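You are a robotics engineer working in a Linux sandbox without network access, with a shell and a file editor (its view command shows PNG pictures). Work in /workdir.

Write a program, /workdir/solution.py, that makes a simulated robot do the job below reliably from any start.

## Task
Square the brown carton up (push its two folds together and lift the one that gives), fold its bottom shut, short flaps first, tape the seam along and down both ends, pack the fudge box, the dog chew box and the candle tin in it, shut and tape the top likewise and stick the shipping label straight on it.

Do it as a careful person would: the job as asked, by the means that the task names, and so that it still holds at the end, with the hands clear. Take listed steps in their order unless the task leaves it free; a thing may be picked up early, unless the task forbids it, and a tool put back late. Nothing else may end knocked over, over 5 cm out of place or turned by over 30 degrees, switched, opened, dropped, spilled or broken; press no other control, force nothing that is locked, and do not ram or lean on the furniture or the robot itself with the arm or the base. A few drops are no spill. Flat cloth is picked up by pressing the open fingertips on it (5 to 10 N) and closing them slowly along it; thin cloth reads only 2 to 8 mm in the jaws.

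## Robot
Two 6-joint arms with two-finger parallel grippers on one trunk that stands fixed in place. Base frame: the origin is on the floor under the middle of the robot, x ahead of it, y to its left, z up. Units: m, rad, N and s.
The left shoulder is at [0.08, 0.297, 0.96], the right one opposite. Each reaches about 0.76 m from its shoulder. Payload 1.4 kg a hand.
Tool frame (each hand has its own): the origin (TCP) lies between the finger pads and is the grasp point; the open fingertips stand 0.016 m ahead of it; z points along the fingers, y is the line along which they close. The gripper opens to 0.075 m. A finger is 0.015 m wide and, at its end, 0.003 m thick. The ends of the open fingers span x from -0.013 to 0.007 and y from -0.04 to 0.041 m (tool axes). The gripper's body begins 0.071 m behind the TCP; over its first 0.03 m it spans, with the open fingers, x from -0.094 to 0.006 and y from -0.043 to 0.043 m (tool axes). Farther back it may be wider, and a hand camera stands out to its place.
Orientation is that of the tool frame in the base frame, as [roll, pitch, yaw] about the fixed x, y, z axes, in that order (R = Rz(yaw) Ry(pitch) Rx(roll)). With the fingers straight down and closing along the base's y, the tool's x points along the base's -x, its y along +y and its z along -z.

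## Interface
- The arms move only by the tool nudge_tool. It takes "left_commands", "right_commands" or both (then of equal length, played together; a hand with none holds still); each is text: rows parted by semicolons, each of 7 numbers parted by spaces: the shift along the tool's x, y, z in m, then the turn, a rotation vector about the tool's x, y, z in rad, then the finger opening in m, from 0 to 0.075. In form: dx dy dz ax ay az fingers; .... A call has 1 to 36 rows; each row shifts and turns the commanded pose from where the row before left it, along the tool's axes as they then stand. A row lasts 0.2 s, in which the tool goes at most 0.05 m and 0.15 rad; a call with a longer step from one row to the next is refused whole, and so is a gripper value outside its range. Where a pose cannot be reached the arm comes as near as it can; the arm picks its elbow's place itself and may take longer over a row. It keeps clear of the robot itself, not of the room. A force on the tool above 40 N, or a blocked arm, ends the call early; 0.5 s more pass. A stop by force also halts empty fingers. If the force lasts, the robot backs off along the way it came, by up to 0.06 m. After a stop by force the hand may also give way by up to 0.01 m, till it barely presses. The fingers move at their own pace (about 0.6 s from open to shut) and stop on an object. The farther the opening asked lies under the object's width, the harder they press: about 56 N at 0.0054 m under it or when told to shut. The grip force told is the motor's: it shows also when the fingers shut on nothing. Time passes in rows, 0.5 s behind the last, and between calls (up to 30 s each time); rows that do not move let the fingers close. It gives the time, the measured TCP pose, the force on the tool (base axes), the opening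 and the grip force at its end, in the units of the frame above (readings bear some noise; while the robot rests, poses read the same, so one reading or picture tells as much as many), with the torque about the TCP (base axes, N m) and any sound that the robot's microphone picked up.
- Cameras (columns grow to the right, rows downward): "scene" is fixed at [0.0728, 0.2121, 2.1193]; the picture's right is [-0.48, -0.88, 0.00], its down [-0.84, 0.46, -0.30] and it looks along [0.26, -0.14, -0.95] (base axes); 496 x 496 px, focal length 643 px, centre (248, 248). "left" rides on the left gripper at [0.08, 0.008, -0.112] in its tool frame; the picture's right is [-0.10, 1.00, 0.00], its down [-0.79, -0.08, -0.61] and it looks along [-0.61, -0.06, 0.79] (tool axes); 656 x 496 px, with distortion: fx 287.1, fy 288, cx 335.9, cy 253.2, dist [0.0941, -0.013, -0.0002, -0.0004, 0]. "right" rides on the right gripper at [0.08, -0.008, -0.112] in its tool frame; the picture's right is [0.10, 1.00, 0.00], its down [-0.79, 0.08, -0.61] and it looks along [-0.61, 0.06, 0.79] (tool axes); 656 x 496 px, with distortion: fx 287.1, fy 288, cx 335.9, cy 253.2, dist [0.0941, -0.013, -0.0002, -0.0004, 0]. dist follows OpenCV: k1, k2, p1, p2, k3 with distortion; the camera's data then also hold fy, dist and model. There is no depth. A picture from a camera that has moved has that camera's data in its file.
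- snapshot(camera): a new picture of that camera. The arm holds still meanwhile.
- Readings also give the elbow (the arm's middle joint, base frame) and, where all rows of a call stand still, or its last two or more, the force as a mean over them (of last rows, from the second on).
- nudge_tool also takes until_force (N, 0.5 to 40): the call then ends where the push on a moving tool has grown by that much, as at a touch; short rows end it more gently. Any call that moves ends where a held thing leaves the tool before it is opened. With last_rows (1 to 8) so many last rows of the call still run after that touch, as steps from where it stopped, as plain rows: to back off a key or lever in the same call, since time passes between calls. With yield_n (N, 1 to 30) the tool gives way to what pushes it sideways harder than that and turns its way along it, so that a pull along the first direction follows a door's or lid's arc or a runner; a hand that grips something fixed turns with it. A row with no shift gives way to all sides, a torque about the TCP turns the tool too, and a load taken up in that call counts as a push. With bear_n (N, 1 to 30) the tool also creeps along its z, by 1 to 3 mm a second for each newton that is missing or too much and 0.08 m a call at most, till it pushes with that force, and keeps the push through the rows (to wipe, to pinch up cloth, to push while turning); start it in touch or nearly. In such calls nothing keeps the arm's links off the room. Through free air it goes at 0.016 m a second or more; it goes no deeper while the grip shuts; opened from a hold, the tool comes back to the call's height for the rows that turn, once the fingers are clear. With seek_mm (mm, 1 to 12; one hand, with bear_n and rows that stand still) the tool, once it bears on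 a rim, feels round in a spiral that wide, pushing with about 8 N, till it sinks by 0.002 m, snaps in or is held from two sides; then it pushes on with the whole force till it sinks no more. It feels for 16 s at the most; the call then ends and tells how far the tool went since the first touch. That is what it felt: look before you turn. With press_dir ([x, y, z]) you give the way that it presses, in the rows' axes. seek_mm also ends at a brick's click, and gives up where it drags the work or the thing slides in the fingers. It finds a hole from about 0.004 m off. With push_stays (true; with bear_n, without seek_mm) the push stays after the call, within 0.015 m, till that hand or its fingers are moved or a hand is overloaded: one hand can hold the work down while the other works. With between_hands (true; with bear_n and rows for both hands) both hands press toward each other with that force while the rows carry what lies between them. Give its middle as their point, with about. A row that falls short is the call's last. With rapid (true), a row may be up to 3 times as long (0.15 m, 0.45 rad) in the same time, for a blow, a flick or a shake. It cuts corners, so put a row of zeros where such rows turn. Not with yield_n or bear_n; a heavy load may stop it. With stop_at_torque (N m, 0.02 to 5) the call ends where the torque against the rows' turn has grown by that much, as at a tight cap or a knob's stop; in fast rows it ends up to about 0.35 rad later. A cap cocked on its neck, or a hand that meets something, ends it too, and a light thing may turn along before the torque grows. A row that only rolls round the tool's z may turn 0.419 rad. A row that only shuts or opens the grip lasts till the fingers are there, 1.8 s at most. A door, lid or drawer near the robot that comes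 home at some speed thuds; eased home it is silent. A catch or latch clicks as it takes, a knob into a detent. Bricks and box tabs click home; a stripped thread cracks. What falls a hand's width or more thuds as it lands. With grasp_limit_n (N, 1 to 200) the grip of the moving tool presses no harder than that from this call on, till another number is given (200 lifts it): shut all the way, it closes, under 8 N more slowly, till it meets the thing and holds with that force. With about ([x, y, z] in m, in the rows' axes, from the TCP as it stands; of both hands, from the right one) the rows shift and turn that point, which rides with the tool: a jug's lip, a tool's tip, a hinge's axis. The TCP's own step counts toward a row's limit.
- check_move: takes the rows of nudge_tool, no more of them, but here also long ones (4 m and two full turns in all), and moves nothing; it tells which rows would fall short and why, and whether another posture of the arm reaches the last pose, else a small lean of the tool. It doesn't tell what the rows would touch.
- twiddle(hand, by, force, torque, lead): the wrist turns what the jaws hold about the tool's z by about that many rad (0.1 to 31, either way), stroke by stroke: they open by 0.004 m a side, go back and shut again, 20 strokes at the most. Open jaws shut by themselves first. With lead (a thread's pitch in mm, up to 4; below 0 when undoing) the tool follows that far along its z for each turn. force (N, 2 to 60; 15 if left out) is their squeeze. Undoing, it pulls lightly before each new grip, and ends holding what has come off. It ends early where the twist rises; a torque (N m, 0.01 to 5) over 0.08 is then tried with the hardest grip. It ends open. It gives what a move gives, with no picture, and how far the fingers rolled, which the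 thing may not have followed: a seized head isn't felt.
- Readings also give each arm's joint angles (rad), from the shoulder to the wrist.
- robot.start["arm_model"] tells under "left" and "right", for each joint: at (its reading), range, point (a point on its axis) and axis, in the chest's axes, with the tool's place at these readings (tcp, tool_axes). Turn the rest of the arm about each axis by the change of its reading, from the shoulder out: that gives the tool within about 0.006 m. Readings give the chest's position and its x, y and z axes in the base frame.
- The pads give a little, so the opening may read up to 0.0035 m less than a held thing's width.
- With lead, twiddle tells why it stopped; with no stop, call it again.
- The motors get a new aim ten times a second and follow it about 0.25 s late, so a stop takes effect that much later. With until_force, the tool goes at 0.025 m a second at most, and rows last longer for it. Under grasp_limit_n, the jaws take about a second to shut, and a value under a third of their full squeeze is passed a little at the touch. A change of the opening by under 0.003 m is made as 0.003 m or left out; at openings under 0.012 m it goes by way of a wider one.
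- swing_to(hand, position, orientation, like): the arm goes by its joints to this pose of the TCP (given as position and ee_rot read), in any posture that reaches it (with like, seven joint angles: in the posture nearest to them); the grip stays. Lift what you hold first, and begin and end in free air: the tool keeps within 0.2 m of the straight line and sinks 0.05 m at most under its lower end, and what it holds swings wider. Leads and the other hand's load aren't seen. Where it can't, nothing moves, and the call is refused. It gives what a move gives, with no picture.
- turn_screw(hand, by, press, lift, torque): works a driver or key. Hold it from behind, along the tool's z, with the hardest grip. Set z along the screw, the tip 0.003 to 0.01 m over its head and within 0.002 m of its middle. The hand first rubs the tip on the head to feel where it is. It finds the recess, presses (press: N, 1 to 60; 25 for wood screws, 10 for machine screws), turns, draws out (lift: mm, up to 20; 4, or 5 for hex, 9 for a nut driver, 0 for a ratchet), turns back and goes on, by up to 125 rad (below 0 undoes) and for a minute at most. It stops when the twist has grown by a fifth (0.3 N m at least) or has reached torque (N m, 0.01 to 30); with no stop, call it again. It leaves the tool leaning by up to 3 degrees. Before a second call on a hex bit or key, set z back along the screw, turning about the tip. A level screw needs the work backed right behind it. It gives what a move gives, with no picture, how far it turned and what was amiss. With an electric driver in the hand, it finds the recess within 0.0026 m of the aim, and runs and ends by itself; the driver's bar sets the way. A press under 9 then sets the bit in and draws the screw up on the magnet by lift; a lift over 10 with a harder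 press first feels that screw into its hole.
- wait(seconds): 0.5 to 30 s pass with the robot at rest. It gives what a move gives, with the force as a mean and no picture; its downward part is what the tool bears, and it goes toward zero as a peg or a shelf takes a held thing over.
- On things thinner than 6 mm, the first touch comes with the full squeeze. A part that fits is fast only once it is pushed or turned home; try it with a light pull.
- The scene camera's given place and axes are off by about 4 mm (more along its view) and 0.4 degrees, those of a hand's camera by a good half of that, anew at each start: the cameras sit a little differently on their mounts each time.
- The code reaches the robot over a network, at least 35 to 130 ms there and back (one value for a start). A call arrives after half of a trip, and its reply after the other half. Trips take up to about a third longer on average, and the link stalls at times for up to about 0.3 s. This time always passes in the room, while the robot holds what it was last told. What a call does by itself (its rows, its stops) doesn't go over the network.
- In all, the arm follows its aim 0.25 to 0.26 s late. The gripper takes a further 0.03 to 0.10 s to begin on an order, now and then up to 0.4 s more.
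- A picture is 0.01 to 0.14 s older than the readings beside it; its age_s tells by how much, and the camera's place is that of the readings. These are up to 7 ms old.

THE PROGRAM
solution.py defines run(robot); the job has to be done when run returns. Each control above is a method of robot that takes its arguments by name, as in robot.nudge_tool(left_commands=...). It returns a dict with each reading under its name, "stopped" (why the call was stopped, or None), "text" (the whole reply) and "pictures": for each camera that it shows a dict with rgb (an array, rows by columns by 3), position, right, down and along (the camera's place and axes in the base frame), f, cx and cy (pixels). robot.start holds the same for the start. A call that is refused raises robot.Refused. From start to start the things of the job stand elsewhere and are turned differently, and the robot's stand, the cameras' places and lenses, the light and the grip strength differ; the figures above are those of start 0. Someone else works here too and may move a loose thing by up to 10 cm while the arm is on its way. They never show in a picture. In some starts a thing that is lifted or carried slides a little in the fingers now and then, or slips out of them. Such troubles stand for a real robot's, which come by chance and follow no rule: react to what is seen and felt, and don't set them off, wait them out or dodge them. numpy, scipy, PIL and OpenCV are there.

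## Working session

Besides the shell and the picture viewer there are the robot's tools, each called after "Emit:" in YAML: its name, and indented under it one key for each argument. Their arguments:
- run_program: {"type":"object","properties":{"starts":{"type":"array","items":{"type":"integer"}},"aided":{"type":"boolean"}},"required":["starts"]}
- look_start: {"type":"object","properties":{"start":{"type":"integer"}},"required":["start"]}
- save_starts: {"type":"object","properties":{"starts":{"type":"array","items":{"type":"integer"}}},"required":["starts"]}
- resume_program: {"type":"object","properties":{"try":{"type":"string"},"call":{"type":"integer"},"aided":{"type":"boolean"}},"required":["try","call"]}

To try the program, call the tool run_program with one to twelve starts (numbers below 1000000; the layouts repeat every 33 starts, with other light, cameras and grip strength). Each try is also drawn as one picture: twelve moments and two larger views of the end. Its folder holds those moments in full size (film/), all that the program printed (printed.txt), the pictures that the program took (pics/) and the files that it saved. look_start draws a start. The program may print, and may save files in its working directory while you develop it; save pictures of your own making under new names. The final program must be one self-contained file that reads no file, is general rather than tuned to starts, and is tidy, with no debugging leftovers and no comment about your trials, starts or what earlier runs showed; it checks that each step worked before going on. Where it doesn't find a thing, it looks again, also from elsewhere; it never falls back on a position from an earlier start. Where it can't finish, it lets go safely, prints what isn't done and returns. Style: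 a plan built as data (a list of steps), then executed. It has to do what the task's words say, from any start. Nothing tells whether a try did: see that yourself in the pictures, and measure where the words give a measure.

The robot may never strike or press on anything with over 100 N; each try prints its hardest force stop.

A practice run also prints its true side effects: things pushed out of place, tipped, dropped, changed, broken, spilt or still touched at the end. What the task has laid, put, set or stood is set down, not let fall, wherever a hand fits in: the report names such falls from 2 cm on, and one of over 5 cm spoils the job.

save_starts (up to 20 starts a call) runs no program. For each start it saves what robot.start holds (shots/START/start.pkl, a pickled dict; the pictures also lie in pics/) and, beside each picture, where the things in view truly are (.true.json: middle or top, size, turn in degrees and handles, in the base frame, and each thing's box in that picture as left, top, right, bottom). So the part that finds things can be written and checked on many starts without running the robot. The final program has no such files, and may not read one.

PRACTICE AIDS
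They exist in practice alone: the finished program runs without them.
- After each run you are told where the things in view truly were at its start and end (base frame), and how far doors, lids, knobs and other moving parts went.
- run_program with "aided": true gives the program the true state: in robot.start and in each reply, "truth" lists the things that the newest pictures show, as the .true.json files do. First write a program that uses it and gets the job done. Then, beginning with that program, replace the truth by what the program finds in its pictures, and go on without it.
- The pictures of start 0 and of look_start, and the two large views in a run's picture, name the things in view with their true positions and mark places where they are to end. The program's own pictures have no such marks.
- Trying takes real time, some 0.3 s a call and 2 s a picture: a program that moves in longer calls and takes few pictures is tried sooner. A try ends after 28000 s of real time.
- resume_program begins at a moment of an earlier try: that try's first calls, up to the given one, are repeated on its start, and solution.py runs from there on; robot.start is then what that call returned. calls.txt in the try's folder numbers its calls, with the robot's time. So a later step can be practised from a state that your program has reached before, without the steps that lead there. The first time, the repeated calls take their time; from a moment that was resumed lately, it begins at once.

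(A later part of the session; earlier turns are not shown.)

```bash
cd /workdir; cat src/a_kin.py src/b_rig.py
```

```text
"""Sets up a flat carton, packs three goods in it, tapes it shut and labels it.

The cameras and arms are first calibrated on the flat carton. After that every step looks at
its work, does it and checks the result. Lengths are in metres, angles in degrees (joints: rad).
"""
import copy
import itertools
from collections import namedtuple

import cv2
import numpy as np
from scipy.optimize import least_squares
from scipy.spatial.transform import Rotation

HANDS = ("left", "right")
SIDE = {"left": 1, "right": -1}
X, Y, UP = np.eye(3)
BOARD = 0.748


class Trouble(Exception):
    """A step did not go as it should."""


# ---------------------------------------------------------------- geometry

def cos(angle):
    return np.cos(np.radians(angle))


def sin(angle):
    return np.sin(np.radians(angle))


def wrap(angle, period=360):
    return (angle + period / 2) % period - period / 2


def unit(v):
    return np.asarray(v, float) / np.linalg.norm(v)


def level(heading):
    return np.array([cos(heading), sin(heading), 0.0])


def heading_of(v):
    return np.degrees(np.arctan2(v[1], v[0]))


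def dipped(direction, pitch):
    return direction * cos(pitch) - UP * sin(pitch)


def rot(axis, angle):
    x, y, z = unit(axis)
    K = np.array([[0, -z, y], [z, 0, -x], [-y, x, 0]])
    return np.eye(3) + sin(angle) * K + (1 - cos(angle)) * K @ K


def rotvec(R):
    return cv2.Rodrigues(np.ascontiguousarray(R))[0].ravel() if np.trace(R) < 2.999 else \
        np.array([R[2, 1] - R[1, 2], R[0, 2] - R[2, 0], R[1, 0] - R[0, 1]]) / 2


def pose(p, R=np.eye(3)):
    T = np.eye(4)
    T[:3, :3], T[:3, 3] = R, p
    return T


def twist(d):
    return pose(d[:3], cv2.Rodrigues(np.array(d[3:], float))[0])


def untwist(T):
    return np.r_[T[:3, 3], rotvec(T[:3, :3])]


def inverse(T):
    return pose(-T[:3, 3] @ T[:3, :3], T[:3, :3].T)


def carried(T, points):
    return np.asarray(points) @ T[:3, :3].T + T[:3, 3]


def shifted(T, d):
    return pose(T[:3, 3] + d, T[:3, :3])


def between(A, B, share):
    d = untwist(inverse(A) @ B)
    return A @ twist(d * share)


def gap(A, B):
    d = untwist(inverse(A) @ B)
    return np.linalg.norm(d[:3]), np.degrees(np.linalg.norm(d[3:]))


def axes(z, x=None, y=None):
    """A tool orientation from the fingers' direction and a hint for its x or its y axis."""
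    z = unit(z)
    x = unit(np.cross(np.cross(z, x) if y is None else y, z))
    return np.column_stack([x, np.cross(z, x), z])


def tip(point, R):
    """The tool pose that has the fingertips at this point."""
    return pose(point - 0.016 * R[:, 2], R)


def aim(eye, target, side=-UP):
    """The tool pose whose camera at eye sees the target above the fingers."""
    R = axes(target - eye, x=side) @ rot(Y, 14)
    return pose(eye - R @ [0.08, 0, -0.112], R)


def box(xs, ys, zs):
    return np.array(list(itertools.product(xs, ys, zs)), float)


def drum(x, y, radius, zs):
    return np.array([[x + radius * cos(a), y + radius * sin(a), z] for a in range(0, 360, 18) for z in zs])


# ---------------------------------------------------------------- arms

JOINTS = [0, 1, 3, 4, 5, 6]
STIFFNESS = np.array([80, 80, 80, 20, 10, 10.0])
SEEDS = [np.array([0, 0.7, 1.6, 0.4, 1.57, roll]) for roll in (0, -1.4, 1.4)]


class Arm:
    """The kinematics of one arm."""

    def __init__(self, start, hand):
        model, chest = start["arm_model"][hand], np.array(start["chest position"])
        self.zero = np.array(model["at"])[JOINTS]
        self.low, self.high = np.array(model["range"])[JOINTS].T
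        self.points = np.array(model["point"])[JOINTS] + chest
        self.axes = np.array([unit(model["axis"][j]) for j in JOINTS])
        self.tool = pose(model["tcp"] + chest, Rotation.from_matrix(np.transpose(model["tool_axes"])).as_matrix())

    def corrected(self, offsets, base):
        """The same arm with its joints' readings off by offsets and its base displaced."""
        arm = copy.copy(self)
        B = pose(self.points[0]) @ twist(base) @ pose(-self.points[0])
        arm.zero, arm.tool = self.zero - offsets, B @ self.tool
        arm.points, arm.axes = carried(B, self.points), self.axes @ B[:3, :3].T
        return arm

    def chain(self, q):
        """The tool's pose, and a point on each joint's axis and its direction."""
        R, t, points, directions = np.eye(3), np.zeros(3), [], []
        for p, axis, angle in zip(self.points, self.axes, q - self.zero):
            points.append(R @ p + t)
            directions.append(R @ axis)
            R = R @ cv2.Rodrigues(axis * angle)[0]
            t = points[-1] - R @ p
        return pose(t, R) @ self.tool, np.array(points), np.array(directions)

    def fk(self, q):
        return self.chain(q)[0]

    def jacobian(self, q):
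        T, points, directions = self.chain(q)
        return T, np.vstack([np.cross(directions, T[:3, 3] - points).T, directions.T])

    def ik(self, T, q, margin=0.0, lever=0.25):
        """Joint angles for a pose and their miss; lever weighs a radian against a metre."""
        low, high = self.low + margin, self.high - margin
        q, weight = np.clip(q, low, high), np.repeat([1, lever], 3)
        for _ in range(50):
            F, J = self.jacobian(q)
            error = np.r_[T[:3, 3] - F[:3, 3], rotvec(T[:3, :3] @ F[:3, :3].T)] * weight
            if np.linalg.norm(error) < 5e-5:
                break
            J = J * weight[:, None]
            for _ in range(2):
                dq = np.linalg.solve(J.T @ J + 2e-5 * np.eye(6), J.T @ error)
                J[:, ((q <= low) & (dq < 0)) | ((q >= high) & (dq > 0))] = 0
            if np.abs(dq).max() < 1e-4:
                break
            q = np.clip(q + dq * min(1, 0.4 / np.abs(dq).max()), low, high)
        return q, np.linalg.norm(error)

    def solve(self, T):
        """The best joint angles for a pose, wherever the arm is now, and their miss."""
        found = []
        for seed in SEEDS:
            found.append(self.ik(T, seed))
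            if found[-1][1] < 3e-4:
                break
        return min(found, key=lambda f: f[1])

    def nearest(self, T, q):
        """Joint angles for the pose if it is in reach, else for its place with the tool leaning."""
        q, miss = self.ik(T, q, margin=0.02)
        return q if miss < 3e-4 else self.ik(T, q, margin=0.02, lever=0.02)[0]

    def ease(self, *poses):
        """The least room (rad) that the joints have in these poses; below zero out of reach."""
        solved = [self.solve(T) for T in poses]
        return min(min((q - self.low).min(), (self.high - q).min()) - 20 * miss for q, miss in solved)
from a_kin import *

OPEN = 0.075


class Rig:
    """Moves the hands along paths of true poses, in spite of the errors in the robot's readings."""

    def __init__(self, robot):
        self.robot, self.reply = robot, robot.start
        self.model = {h: Arm(robot.start, h) for h in HANDS}
        self.arm = dict(self.model)
        self.goal = {h: self.joints(h) for h in HANDS}
        self.sent = {h: self.reading(h) for h in HANDS}
        self.opening = {h: OPEN for h in HANDS}
        self.heard = []

    def reading(self, hand):
        turn = Rotation.from_euler("xyz", self.reply[hand + "_ee_rot"])
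        return pose(self.reply[hand + "_position"], turn.as_matrix())

    def joints(self, hand):
        return self.model[hand].ik(self.reading(hand), np.array(self.reply[hand + "_joint angles"])[JOINTS])[0]

    def at(self, hand):
        """Where the hand is."""
        return self.arm[hand].fk(self.joints(hand))

    def aimed(self, hand):
        """Where the hand was last told to be."""
        return self.arm[hand].fk(self.goal[hand])

    def width(self, hand):
        return self.reply[hand + "_width"]

    def braced(self, hand, T, *loads):
        """The pose to aim for so that the soft arm rests at T under these (point, force) loads."""
        arm = self.arm[hand]
        q = arm.nearest(T, arm.solve(T)[0])
        T, J = arm.jacobian(q)
        wrench = sum(np.r_[force, np.cross(point - T[:3, 3], force)] for point, force in loads)
        return arm.fk(q - J.T @ wrench / STIFFNESS)

    def pushing(self, hand, point, R, force):
        """The pose to aim for so that the fingertips push at this point with this force."""
        return self.braced(hand, tip(point, R), (point, -force))

    def trace(self, paths, step, turn):
        """Joint angles, row by row, that take the hands through their paths in step."""
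        rows = {h: [self.goal[h]] for h in paths}
        last = {h: self.aimed(h) for h in paths}
        for poses in zip(*paths.values()):
            gaps = [gap(last[h], T) for h, T in zip(paths, poses)]
            count = int(max(max(d / step, a / turn) for d, a in gaps)) + 1
            for h, T, (_, angle) in zip(paths, poses, gaps):
                arm, first = self.arm[h], rows[h][-1]
                final = arm.solve(T)[0] if angle > 40 else None
                for share in np.arange(1, count + 1) / count:
                    P, seed = between(last[h], T, share), rows[h][-1]
                    if final is not None:
                        seed = first + share * (final - first)
                        P[:3, :3] = (T if share == 1 else arm.fk(seed))[:3, :3]
                    rows[h].append(arm.nearest(P, seed))
                last[h] = T
        fine = {h: [] for h in paths}
        for k in range(1, len(rows[h])):
            gaps = [gap(self.model[h].fk(rows[h][k - 1]), self.model[h].fk(rows[h][k])) for h in paths]
            count = int(max(max(d / 0.047, a / 8.1) for d, a in gaps)) + 1
            for h in paths:
                fine[h] += list(np.linspace(rows[h][k - 1], rows[h][k], count + 1)[1:])
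        return fine

    def move(self, step=0.04, turn=7.8, jaws=None, rest=0, grasp_limit=None, **paths):
        """Takes each named hand through a pose or a list of poses; jaws sets their openings."""
        self.opening.update(jaws or {})
        rows = self.trace({h: p if isinstance(p, list) else [p] for h, p in paths.items()}, step, turn)
        rows = {h: np.array(r + r[-1:] * rest) for h, r in rows.items()}
        total = len(next(iter(rows.values())))
        for part in np.array_split(np.arange(total), (total + 35) // 36):
            call = {"grasp_limit_n": grasp_limit} if grasp_limit else {}
            for h in rows:
                poses = [self.sent[h]] + [self.model[h].fk(q) for q in rows[h][part]]
                steps = [(*untwist(inverse(A) @ B), self.opening[h]) for A, B in zip(poses, poses[1:])]
                call[h + "_commands"] = ";".join(" ".join("%.6f" % v for v in row) for row in steps)
                self.sent[h], self.goal[h] = poses[-1], rows[h][part[-1]]
            self.note(self.robot.nudge_tool(**call))
            why = self.reply["stopped"] or next((v for k, v in self.reply.items() if "out of reach" in k), None)
            if why:
                for h in rows:
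                    self.sent[h], self.goal[h] = self.reading(h), self.joints(h)
                raise Trouble("a move was cut short: %s" % why)

    def grip(self, grasp_limit=None, **jaws):
        self.move(jaws=jaws, grasp_limit=grasp_limit, **{h: self.aimed(h) for h in jaws})

    def settle(self, hand, T):
        """Corrects the hand's sag at T; gives a function that corrects poses near it alike."""
        now, aimed = self.at(hand), self.aimed(hand)
        shift, turn = aimed[:3, 3] - now[:3, 3], aimed[:3, :3] @ now[:3, :3].T

        def corrected(P):
            return pose(P[:3, 3] + shift, turn @ P[:3, :3])
        self.move(rest=1, **{hand: corrected(T)})
        return corrected

    def wait(self, seconds):
        self.note(self.robot.wait(seconds=seconds))

    def note(self, reply):
        self.reply = reply
        self.heard.append(str(reply.get("heard", "")))
```

```bash
cd /workdir; cat src/c_see.py; cat dev/lib.py
```

```text
from b_rig import *


# ---------------------------------------------------------------- pictures

TINTS = {"tan": (0.19, 0.29, 0.12, 2.6), "pink": (0.42, -0.12, 0.16, 2.0), "yellow": (0.15, 0.85, 0.15, 1.7),
         "teal": (-0.40, 0.02, 0.14, 2.0), "red": (0.85, 0.05, 0.25, 2.0), "orange": (0.42, 0.78, 0.2, 1.9),
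         "slate": (-0.15, -0.16, 0.1, 2.5)}
FINGER = np.array([[0.002, 0, 0.017], [-0.004, 0.002, 0.017], [0.002, 0.016, -0.058],
                   [-0.06, 0, -0.06], [-0.06, 0.016, -0.07]])
PALM = box((-0.094, 0.006), (-0.043, 0.043), (-0.101, -0.071))
CAMERA = box((0.0, 0.096), (-0.016, 0.016), (-0.128, -0.1))


def hand_pieces(T, width):
    """The fingers, the gripper's body and its camera as convex pieces."""
    fingers = [(FINGER + Y * width / 2) * [1, side, 1] for side in (1, -1)]
    return [carried(T, piece) for piece in fingers + [PALM, CAMERA]]


def link_pieces(arm, q):
    """The arm from the shoulder to the gripper as convex pieces."""
    T, points, _ = arm.chain(q)
    ends = [*points[1:], carried(T, [-0.044, 0, -0.11])]
    ball = np.vstack([0.034 * box(*[(-1, 1)] * 3), 0.055 * np.eye(3), -0.055 * np.eye(3)])
    return [np.vstack([a + ball, b + ball]) for a, b in zip(ends, ends[1:])]


class View:
    """A picture freed of lens distortion, kept as lightness and two colour ratios."""

    def __init__(self, picture, grey=None):
        R = np.column_stack([picture["right"], picture["down"], picture["along"]])
        self.place = pose(picture["position"], Rotation.from_matrix(R).as_matrix())
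        self.K = np.array([[picture["f"], 0, picture["cx"] - 0.5],
                           [0, picture.get("fy", picture["f"]), picture["cy"] - 0.5], [0, 0, 1]])
        dist = np.array(picture.get("dist", np.zeros(5)))
        rgb = cv2.undistort(cv2.GaussianBlur(picture["rgb"].astype(np.float32), (0, 0), 0.6), self.K, dist)
        self.free = (cv2.undistort(np.ones(rgb.shape[:2], np.float32), self.K, dist) > 0.99).astype(np.uint8)
        r, g, b = np.log(rgb + 10).transpose(2, 0, 1)
        self.light, tint = (r + g + b) / 3, np.dstack([r - g, g - b])
        if grey is None:
            grey, bright = np.array([0, 0.06]), tint[(self.light > 4.5) & (self.light < 5.45)]
            for radius in (0.15, 0.08, 0.05):
                grey = np.median(bright[np.linalg.norm(bright - grey, axis=1) < radius], axis=0)
        self.grey, self.tint, self.maps = grey, tint - grey.astype(np.float32), {}

    def project(self, points):
        Q = (points - self.place[:3, 3]) @ self.place[:3, :3] @ self.K.T
        return np.clip(Q[..., :2] / np.maximum(Q[..., 2:], 0.01), -4000, 4000)

    def cover(self, pieces):
        """The pixels that these convex pieces cover."""
        mask = np.zeros_like(self.free)
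        for piece in pieces:
            cv2.fillConvexPoly(mask, cv2.convexHull((self.project(piece) * 8).astype(np.int32)), 1, shift=3)
        return mask

    def hide(self, pieces):
        ahead = [p for p in pieces if ((p - self.place[:3, 3]) @ self.place[:3, 2]).min() > 0.015]
        self.free &= 1 - cv2.dilate(self.cover(ahead), np.ones((9, 9), np.uint8))

    def like(self, colour):
        """From 1 where a pixel has this colour to -1 where it has not."""
        if colour not in self.maps:
            if colour == "grey":
                score = -self.like("tan")
            elif colour == "brown":
                smooth = cv2.GaussianBlur(self.tint, (0, 0), 0.9)
                unlike_wood = np.maximum(smooth @ np.float32([59, -32]), 12 * smooth[..., 1] - 5)
                score = np.minimum(self.like("tan"), unlike_wood)
            elif colour == "white":
                lid = np.percentile(self.light[self.like("slate") > 0], 75) if (self.like("slate") > 0).any() else 4
                score = np.minimum((self.light - lid - 0.6) * 2.5, (0.25 - np.linalg.norm(self.tint, axis=2)) * 10)
            else:
                a, b, leeway, most = TINTS[colour]
                size = np.hypot(a, b)
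                share = self.tint @ np.float32([a, b]) / size ** 2
                off = np.abs(self.tint @ np.float32([-b, a])) / size
                score = np.minimum(np.minimum(2 * share - 1, 2 * (most - share)), 3 * (1 - off / leeway))
            self.maps[colour] = np.clip(score, -1, 1).astype(np.float32)
        return self.maps[colour]

    def read(self, image, pixels):
        return cv2.remap(image, pixels.astype(np.float32), None, cv2.INTER_LINEAR)

    def share(self, colour, points):
        """How many of these points are in sight, and which share of them has the colour."""
        pixels = self.project(points)[None]
        seen = self.read(self.free, pixels) > 0
        return seen.sum(), (self.read(self.like(colour), pixels)[seen] > 0).sum() / max(seen.sum(), 1)


# ---------------------------------------------------------------- fitting shapes to pictures
# A shape maps its parameters (x, y, heading and more) to convex pieces, listed by their colour.

def scan(views, shape, height, band, centre, reach, headings):
    """The place and heading at which the shape's outline from above best fits the views."""
    cell = 0.004
    extent = max(np.abs(p[:, :2]).max() for pieces in shape([0, 0, 45]).values() for p in pieces) * 1.42 + band
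    half, span = int(extent / cell), int(reach / cell)
    line = np.arange(-half - span, half + span + 1) * cell
    grid = np.dstack([*np.meshgrid(centre[0] + line, centre[1] + line), np.full((len(line),) * 2, BOARD + height)])
    pixels = [v.project(grid) for v in views]
    maps = {c: sum(v.read(v.like(c) * v.free, p) for v, p in zip(views, pixels)) for c in shape([0, 0, 0])}
    disc = cv2.getStructuringElement(cv2.MORPH_ELLIPSE, (2 * int(band / cell) + 1,) * 2)
    found = []
    for heading in headings:
        score = 0
        for colour, pieces in shape([0, 0, heading]).items():
            mask = np.zeros((2 * half + 1,) * 2, np.float32)
            for piece in pieces:
                cv2.fillConvexPoly(mask, cv2.convexHull(np.round(piece[:, :2] / cell + half).astype(np.int32)), 1)
            inner, outer = mask - cv2.erode(mask, disc), cv2.dilate(mask, disc) - mask
            score = score + cv2.matchTemplate(maps[colour], inner / inner.sum() - outer / outer.sum(), cv2.TM_CCORR)
        _, best, _, (i, j) = cv2.minMaxLoc(score)
        found.append((best, centre[0] + (i - span) * cell, centre[1] + (j - span) * cell, heading))
    return np.array(max(found)[1:])


def climb(views, shape, x, steps, evidence):
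    """Varies the parameters by these steps, and then finer ones, till the shape covers its colours best."""
    maps = [{c: evidence(v, c) for c in shape(x)} for v in views]

    def score(x):
        return sum(np.sum(m[c], where=v.cover(pieces).view(bool))
                   for c, pieces in shape(x).items() for v, m in zip(views, maps))
    best = score(x)
    for scale in (1, 0.5, 0.25, 0.125):
        for _ in range(12):
            start = x
            for d in np.diag(steps)[np.nonzero(steps)] * scale:
                best, x = max([(best, x), (score(x + d), x + d), (score(x - d), x - d)], key=lambda s: s[0])
            if x is start:
                break
    return x, best


def edges(view, colour, pieces, reach):
    """Points along the pieces' silhouette with their normals, and how far out the colour really ends."""
    pixels, rows, first = view.project(np.vstack(pieces)), [], 0
    for piece in pieces:
        hull = first + cv2.convexHull(pixels[first:first + len(piece)].astype(np.float32), returnPoints=False).ravel()
        for a, b in zip(hull, np.roll(hull, -1)):
            count = int(np.linalg.norm(pixels[b] - pixels[a]) / 4) + 1
            rows += [(a, b, (k + 0.5) / count) for k in range(count)]
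        first += len(piece)
    a, b, k = np.array(rows).T
    mix = np.zeros((len(rows), len(pixels)))
    mix[np.arange(len(rows)), a.astype(int)] += 1 - k
    mix[np.arange(len(rows)), b.astype(int)] += k
    along = pixels[b.astype(int)] - pixels[a.astype(int)]
    normal = along[:, ::-1] * [1, -1] / (np.linalg.norm(along, axis=1, keepdims=True) + 1e-9)
    offsets = np.arange(-reach - 2, reach + 2.1, 0.5)
    line = (mix @ pixels)[:, None] + normal[:, None] * offsets[:, None]
    beyond = view.read(view.cover(pieces), (mix @ pixels + 2.5 * normal)[None])[0] == 0
    free = view.read(view.free, line) > 0
    profile = view.read(view.like(colour), line)
    windows = np.lib.stride_tricks.sliding_window_view(profile, 10, axis=1)
    contrast = windows[..., 0] - windows[..., 9]
    where = offsets[:-9] + 0.5 * ((windows.sum(-1) - 10 * windows[..., 9]) / np.maximum(contrast, 0.1) - 0.5)
    contrast = contrast * (free[:, :-9] & free[:, 9:] & (windows[..., 4] > 0) & (windows[..., 5] <= 0))
    pick = np.arange(len(rows)), np.argmax(np.minimum(contrast, 1) * np.exp(-(offsets[4:-5] / reach) ** 2), axis=1)
    keep = beyond & free[:, len(offsets) // 2]
    return mix[keep], normal[keep], where[pick][keep], (contrast[pick] > 0.8)[keep]


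Fit = namedtuple("Fit", "x information support")


def refine(views, shape, x, spread, reaches=(10, 6, 4, 3, 3), mean=None):
    """Draws the shape's silhouette onto the colour edges; spread is how far each parameter may stray."""
    mean, spread = x if mean is None else mean, np.array(spread, float)
    for reach in reaches:
        shapes = [shape(x + d) for d in np.vstack([0 * spread, np.diag(spread) * 1e-3])]
        J, offsets, hits = [], [], []
        for view, colour in itertools.product(views, shapes[0]):
            mix, normal, offset, hit = edges(view, colour, shapes[0][colour], reach)
            pixels = np.array([view.project(np.vstack(s[colour])) for s in shapes])
            J.append(((mix @ (pixels[1:] - pixels[0])) * normal).sum(-1).T * 1e3)
            offsets.append(offset * hit)
            hits.append(hit)
        J, offsets, hits = np.vstack(J), np.concatenate(offsets), np.concatenate(hits)
        step = np.zeros(len(x))
        for _ in range(5):
            weight = 0.3 * hits / (1 + ((offsets - J @ step) / (0.35 * reach)) ** 2) ** 2
            H = J.T @ (J * weight[:, None])
            step = np.linalg.solve(H + np.eye(len(x)), J.T @ (weight * offsets) - (x - mean) / spread)
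        x = x + step * spread
    support = np.sum(hits & (np.abs(offsets - J @ step) < 1.5)) / max(len(hits), 20)
    return Fit(x, H / np.outer(spread, spread), support)


# ---------------------------------------------------------------- the things

def frame(x, height=0.0):
    return pose([x[0], x[1], BOARD + height], rot(UP, x[2]))


def rigid(**parts):
    """The shape of a thing that only shifts and turns on the board."""
    return lambda x: {colour: [carried(frame(x), p) for p in pieces] for colour, pieces in parts.items()}


def sheet(u0, u1, half, z0, z1):
    return np.array([[u0, -half, z0], [u0, half, z0], [u1, -half, z1], [u1, half, z1]])


PACKING_BOARD = rigid(grey=[box((-0.1853, 0.1853), (-0.46, 0.46), (-0.008, 0))])
FLAT = rigid(brown=[sheet(-0.2023, -0.035, 0.1337, 0.007, 0.0125), sheet(-0.035, 0.2033, 0.1372, 0.0125, 0.0125),
                    sheet(-0.2023, 0.032, 0.1363, 0.002, 0.002), sheet(0.038, 0.2033, 0.1325, 0.002, 0.008),
                    sheet(-0.2055, 0.206, 0.05, 0.006, 0.011)])


# ---------------------------------------------------------------- calibration

ARM_DOUBT = np.r_[0.02, 0.015, 0.015, 0.05, 0.05, 0.05, [0.008] * 3, [0.009] * 3, 0.002, 0.002, 0.005, [0.004] * 3]
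SCENE_DOUBT = np.array([0.004, 0.004, 0.012, 0.007, 0.007, 0.007])
Sighting = namedtuple("Sighting", "camera place joints fit")


def resect(view, carton, board, turn):
    """Fits the camera's displacement and the board's place to a view of the flat carton."""
    def shape(x, with_board=True):
        T = view.place @ inverse(twist(x[:6])) @ inverse(view.place)
        parts = {**FLAT(carton), **(PACKING_BOARD(x[6:]) if with_board else {})}
        return {colour: [carried(T, p) for p in pieces] for colour, pieces in parts.items()}
    start, spread = np.r_[np.zeros(6), board], [0.02] * 3 + [0.1] * 3 + [0.004, 0.004, 0.5]
    x, _ = climb([view], lambda x: shape(x, False), start, np.r_[0, 0, 0, [turn] * 3, 0, 0, 0],
                 lambda v, colour: v.like(colour) * v.free)
    x = refine([view], lambda x: shape(x, False), x, spread, (16, 12, 8, 5), start).x
    return refine([view], shape, x, spread, (8, 5, 3, 3), start)


class Calibration:
    """The errors of the arms' readings and of the cameras' mounts, as found from sightings of the flat carton."""

    def __init__(self, model):
        self.model, self.arm = model, dict(model)
        self.mount = {camera: np.eye(4) for camera in (*HANDS, "scene")}

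    def place(self, camera, given, joints):
        """Where a camera truly is."""
        if camera != "scene":
            given = self.arm[camera].fk(joints) @ inverse(self.model[camera].fk(joints)) @ given
        return given @ self.mount[camera]

    def solve(self, sightings, carton, board):
        """Gives the true places of the carton and the board, and how badly each sighting fits."""
        doubt = np.r_[ARM_DOUBT, ARM_DOUBT, SCENE_DOUBT, 0.03, 0.03, 3, 0.01, 0.01, 1]
        floor = np.diag(np.r_[[0.0005] * 3, [0.001] * 3, 0.0005, 0.0005, 0.05] ** 2)
        roots = []
        for s in sightings:
            values, vectors = np.linalg.eigh(s.fit.information @ np.linalg.inv(np.eye(9) + floor @ s.fit.information))
            roots.append(np.sqrt(np.maximum(values, 0))[:, None] * vectors.T)

        def errors(z):
            p = z * doubt
            for hand, a in zip(HANDS, (p[:18], p[18:36])):
                self.arm[hand], self.mount[hand] = self.model[hand].corrected(a[:6], a[6:12]), twist(a[12:])
            self.mount["scene"] = twist(p[36:42])
            back = frame(carton) @ inverse(frame(carton + p[42:45]))
            seen = [untwist(inverse(s.place) @ back @ self.place(s.camera, s.place, s.joints)) for s in sightings]
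            return np.array([root @ (np.r_[d, board + p[45:]] - s.fit.x) for root, d, s in zip(roots, seen, sightings)])
        z = least_squares(lambda z: np.r_[errors(z).ravel(), z], np.zeros(len(doubt)),
                          loss="soft_l1", f_scale=2.5, diff_step=None, max_nfev=25).x
        misfit, p = np.linalg.norm(errors(z), axis=1), z * doubt
        B = frame(carton + p[42:45]) @ inverse(frame(carton)) @ frame(board + p[45:])
        return carton + p[42:45], np.r_[B[:2, 3], heading_of(B[:3, 0])], misfit
import sys; sys.path.insert(0,'/workdir/src')
from c_see import *
import pickle,glob,time
np.set_printoptions(precision=1,suppress=True,linewidth=170)
S0=pickle.load(open('/workdir/shots/0/start.pkl','rb')); MODEL={h:Arm(S0,h) for h in HANDS}
def reading(r,h): return pose(r[h+'_position'],Rotation.from_euler('xyz',r[h+'_ee_rot']).as_matrix())
def joints(r,h): return MODEL[h].ik(reading(r,h),np.array(r[h+'_joint angles'])[JOINTS])[0]
def camera_of(f): return {'l':'left','r':'right','s':'scene'}[f.split('/')[-1][2]]
def mask(v,cam,r,ARM=MODEL):
    for h in HANDS:
        q=joints(r,h); P=hand_pieces(ARM[h].fk(q),r[h+'_width'])
        v.hide(P[:3] if h==cam else P+link_pieces(ARM[h],q))
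    if cam!='scene': v.free[335:]=0
def draw(v,rgb,shape,x,scale=1):
    im=cv2.undistort(rgb['rgb'],v.K,np.array(rgb.get('dist',np.zeros(5))))[...,::-1].copy(); im[v.free==0]//=2
    for c,pieces in shape(x).items():
        mix,n,d,hit=edges(v,c,pieces,3); uv=mix@v.project(np.vstack(pieces))
        for p,k,e in zip(uv,hit,d): cv2.circle(im,tuple(int(round(a)) for a in p),1,(0,255,0) if k and abs(e)<1.5 else (255,0,255),-1)
    return cv2.resize(im,None,fx=scale,fy=scale,interpolation=cv2.INTER_AREA)
def tile(ims,cols,name='a'):
    h=max(i.shape[0] for i in ims); w=max(i.shape[1] for i in ims); ims=[np.pad(i,((0,h-i.shape[0]),(0,w-i.shape[1]),(0,0))) for i in ims]
    ims+=[ims[0]*0]*(-len(ims)%cols); cv2.imwrite('/workdir/v/%s.png'%name,np.vstack([np.hstack(ims[i:i+cols]) for i in range(0,len(ims),cols)]))
```

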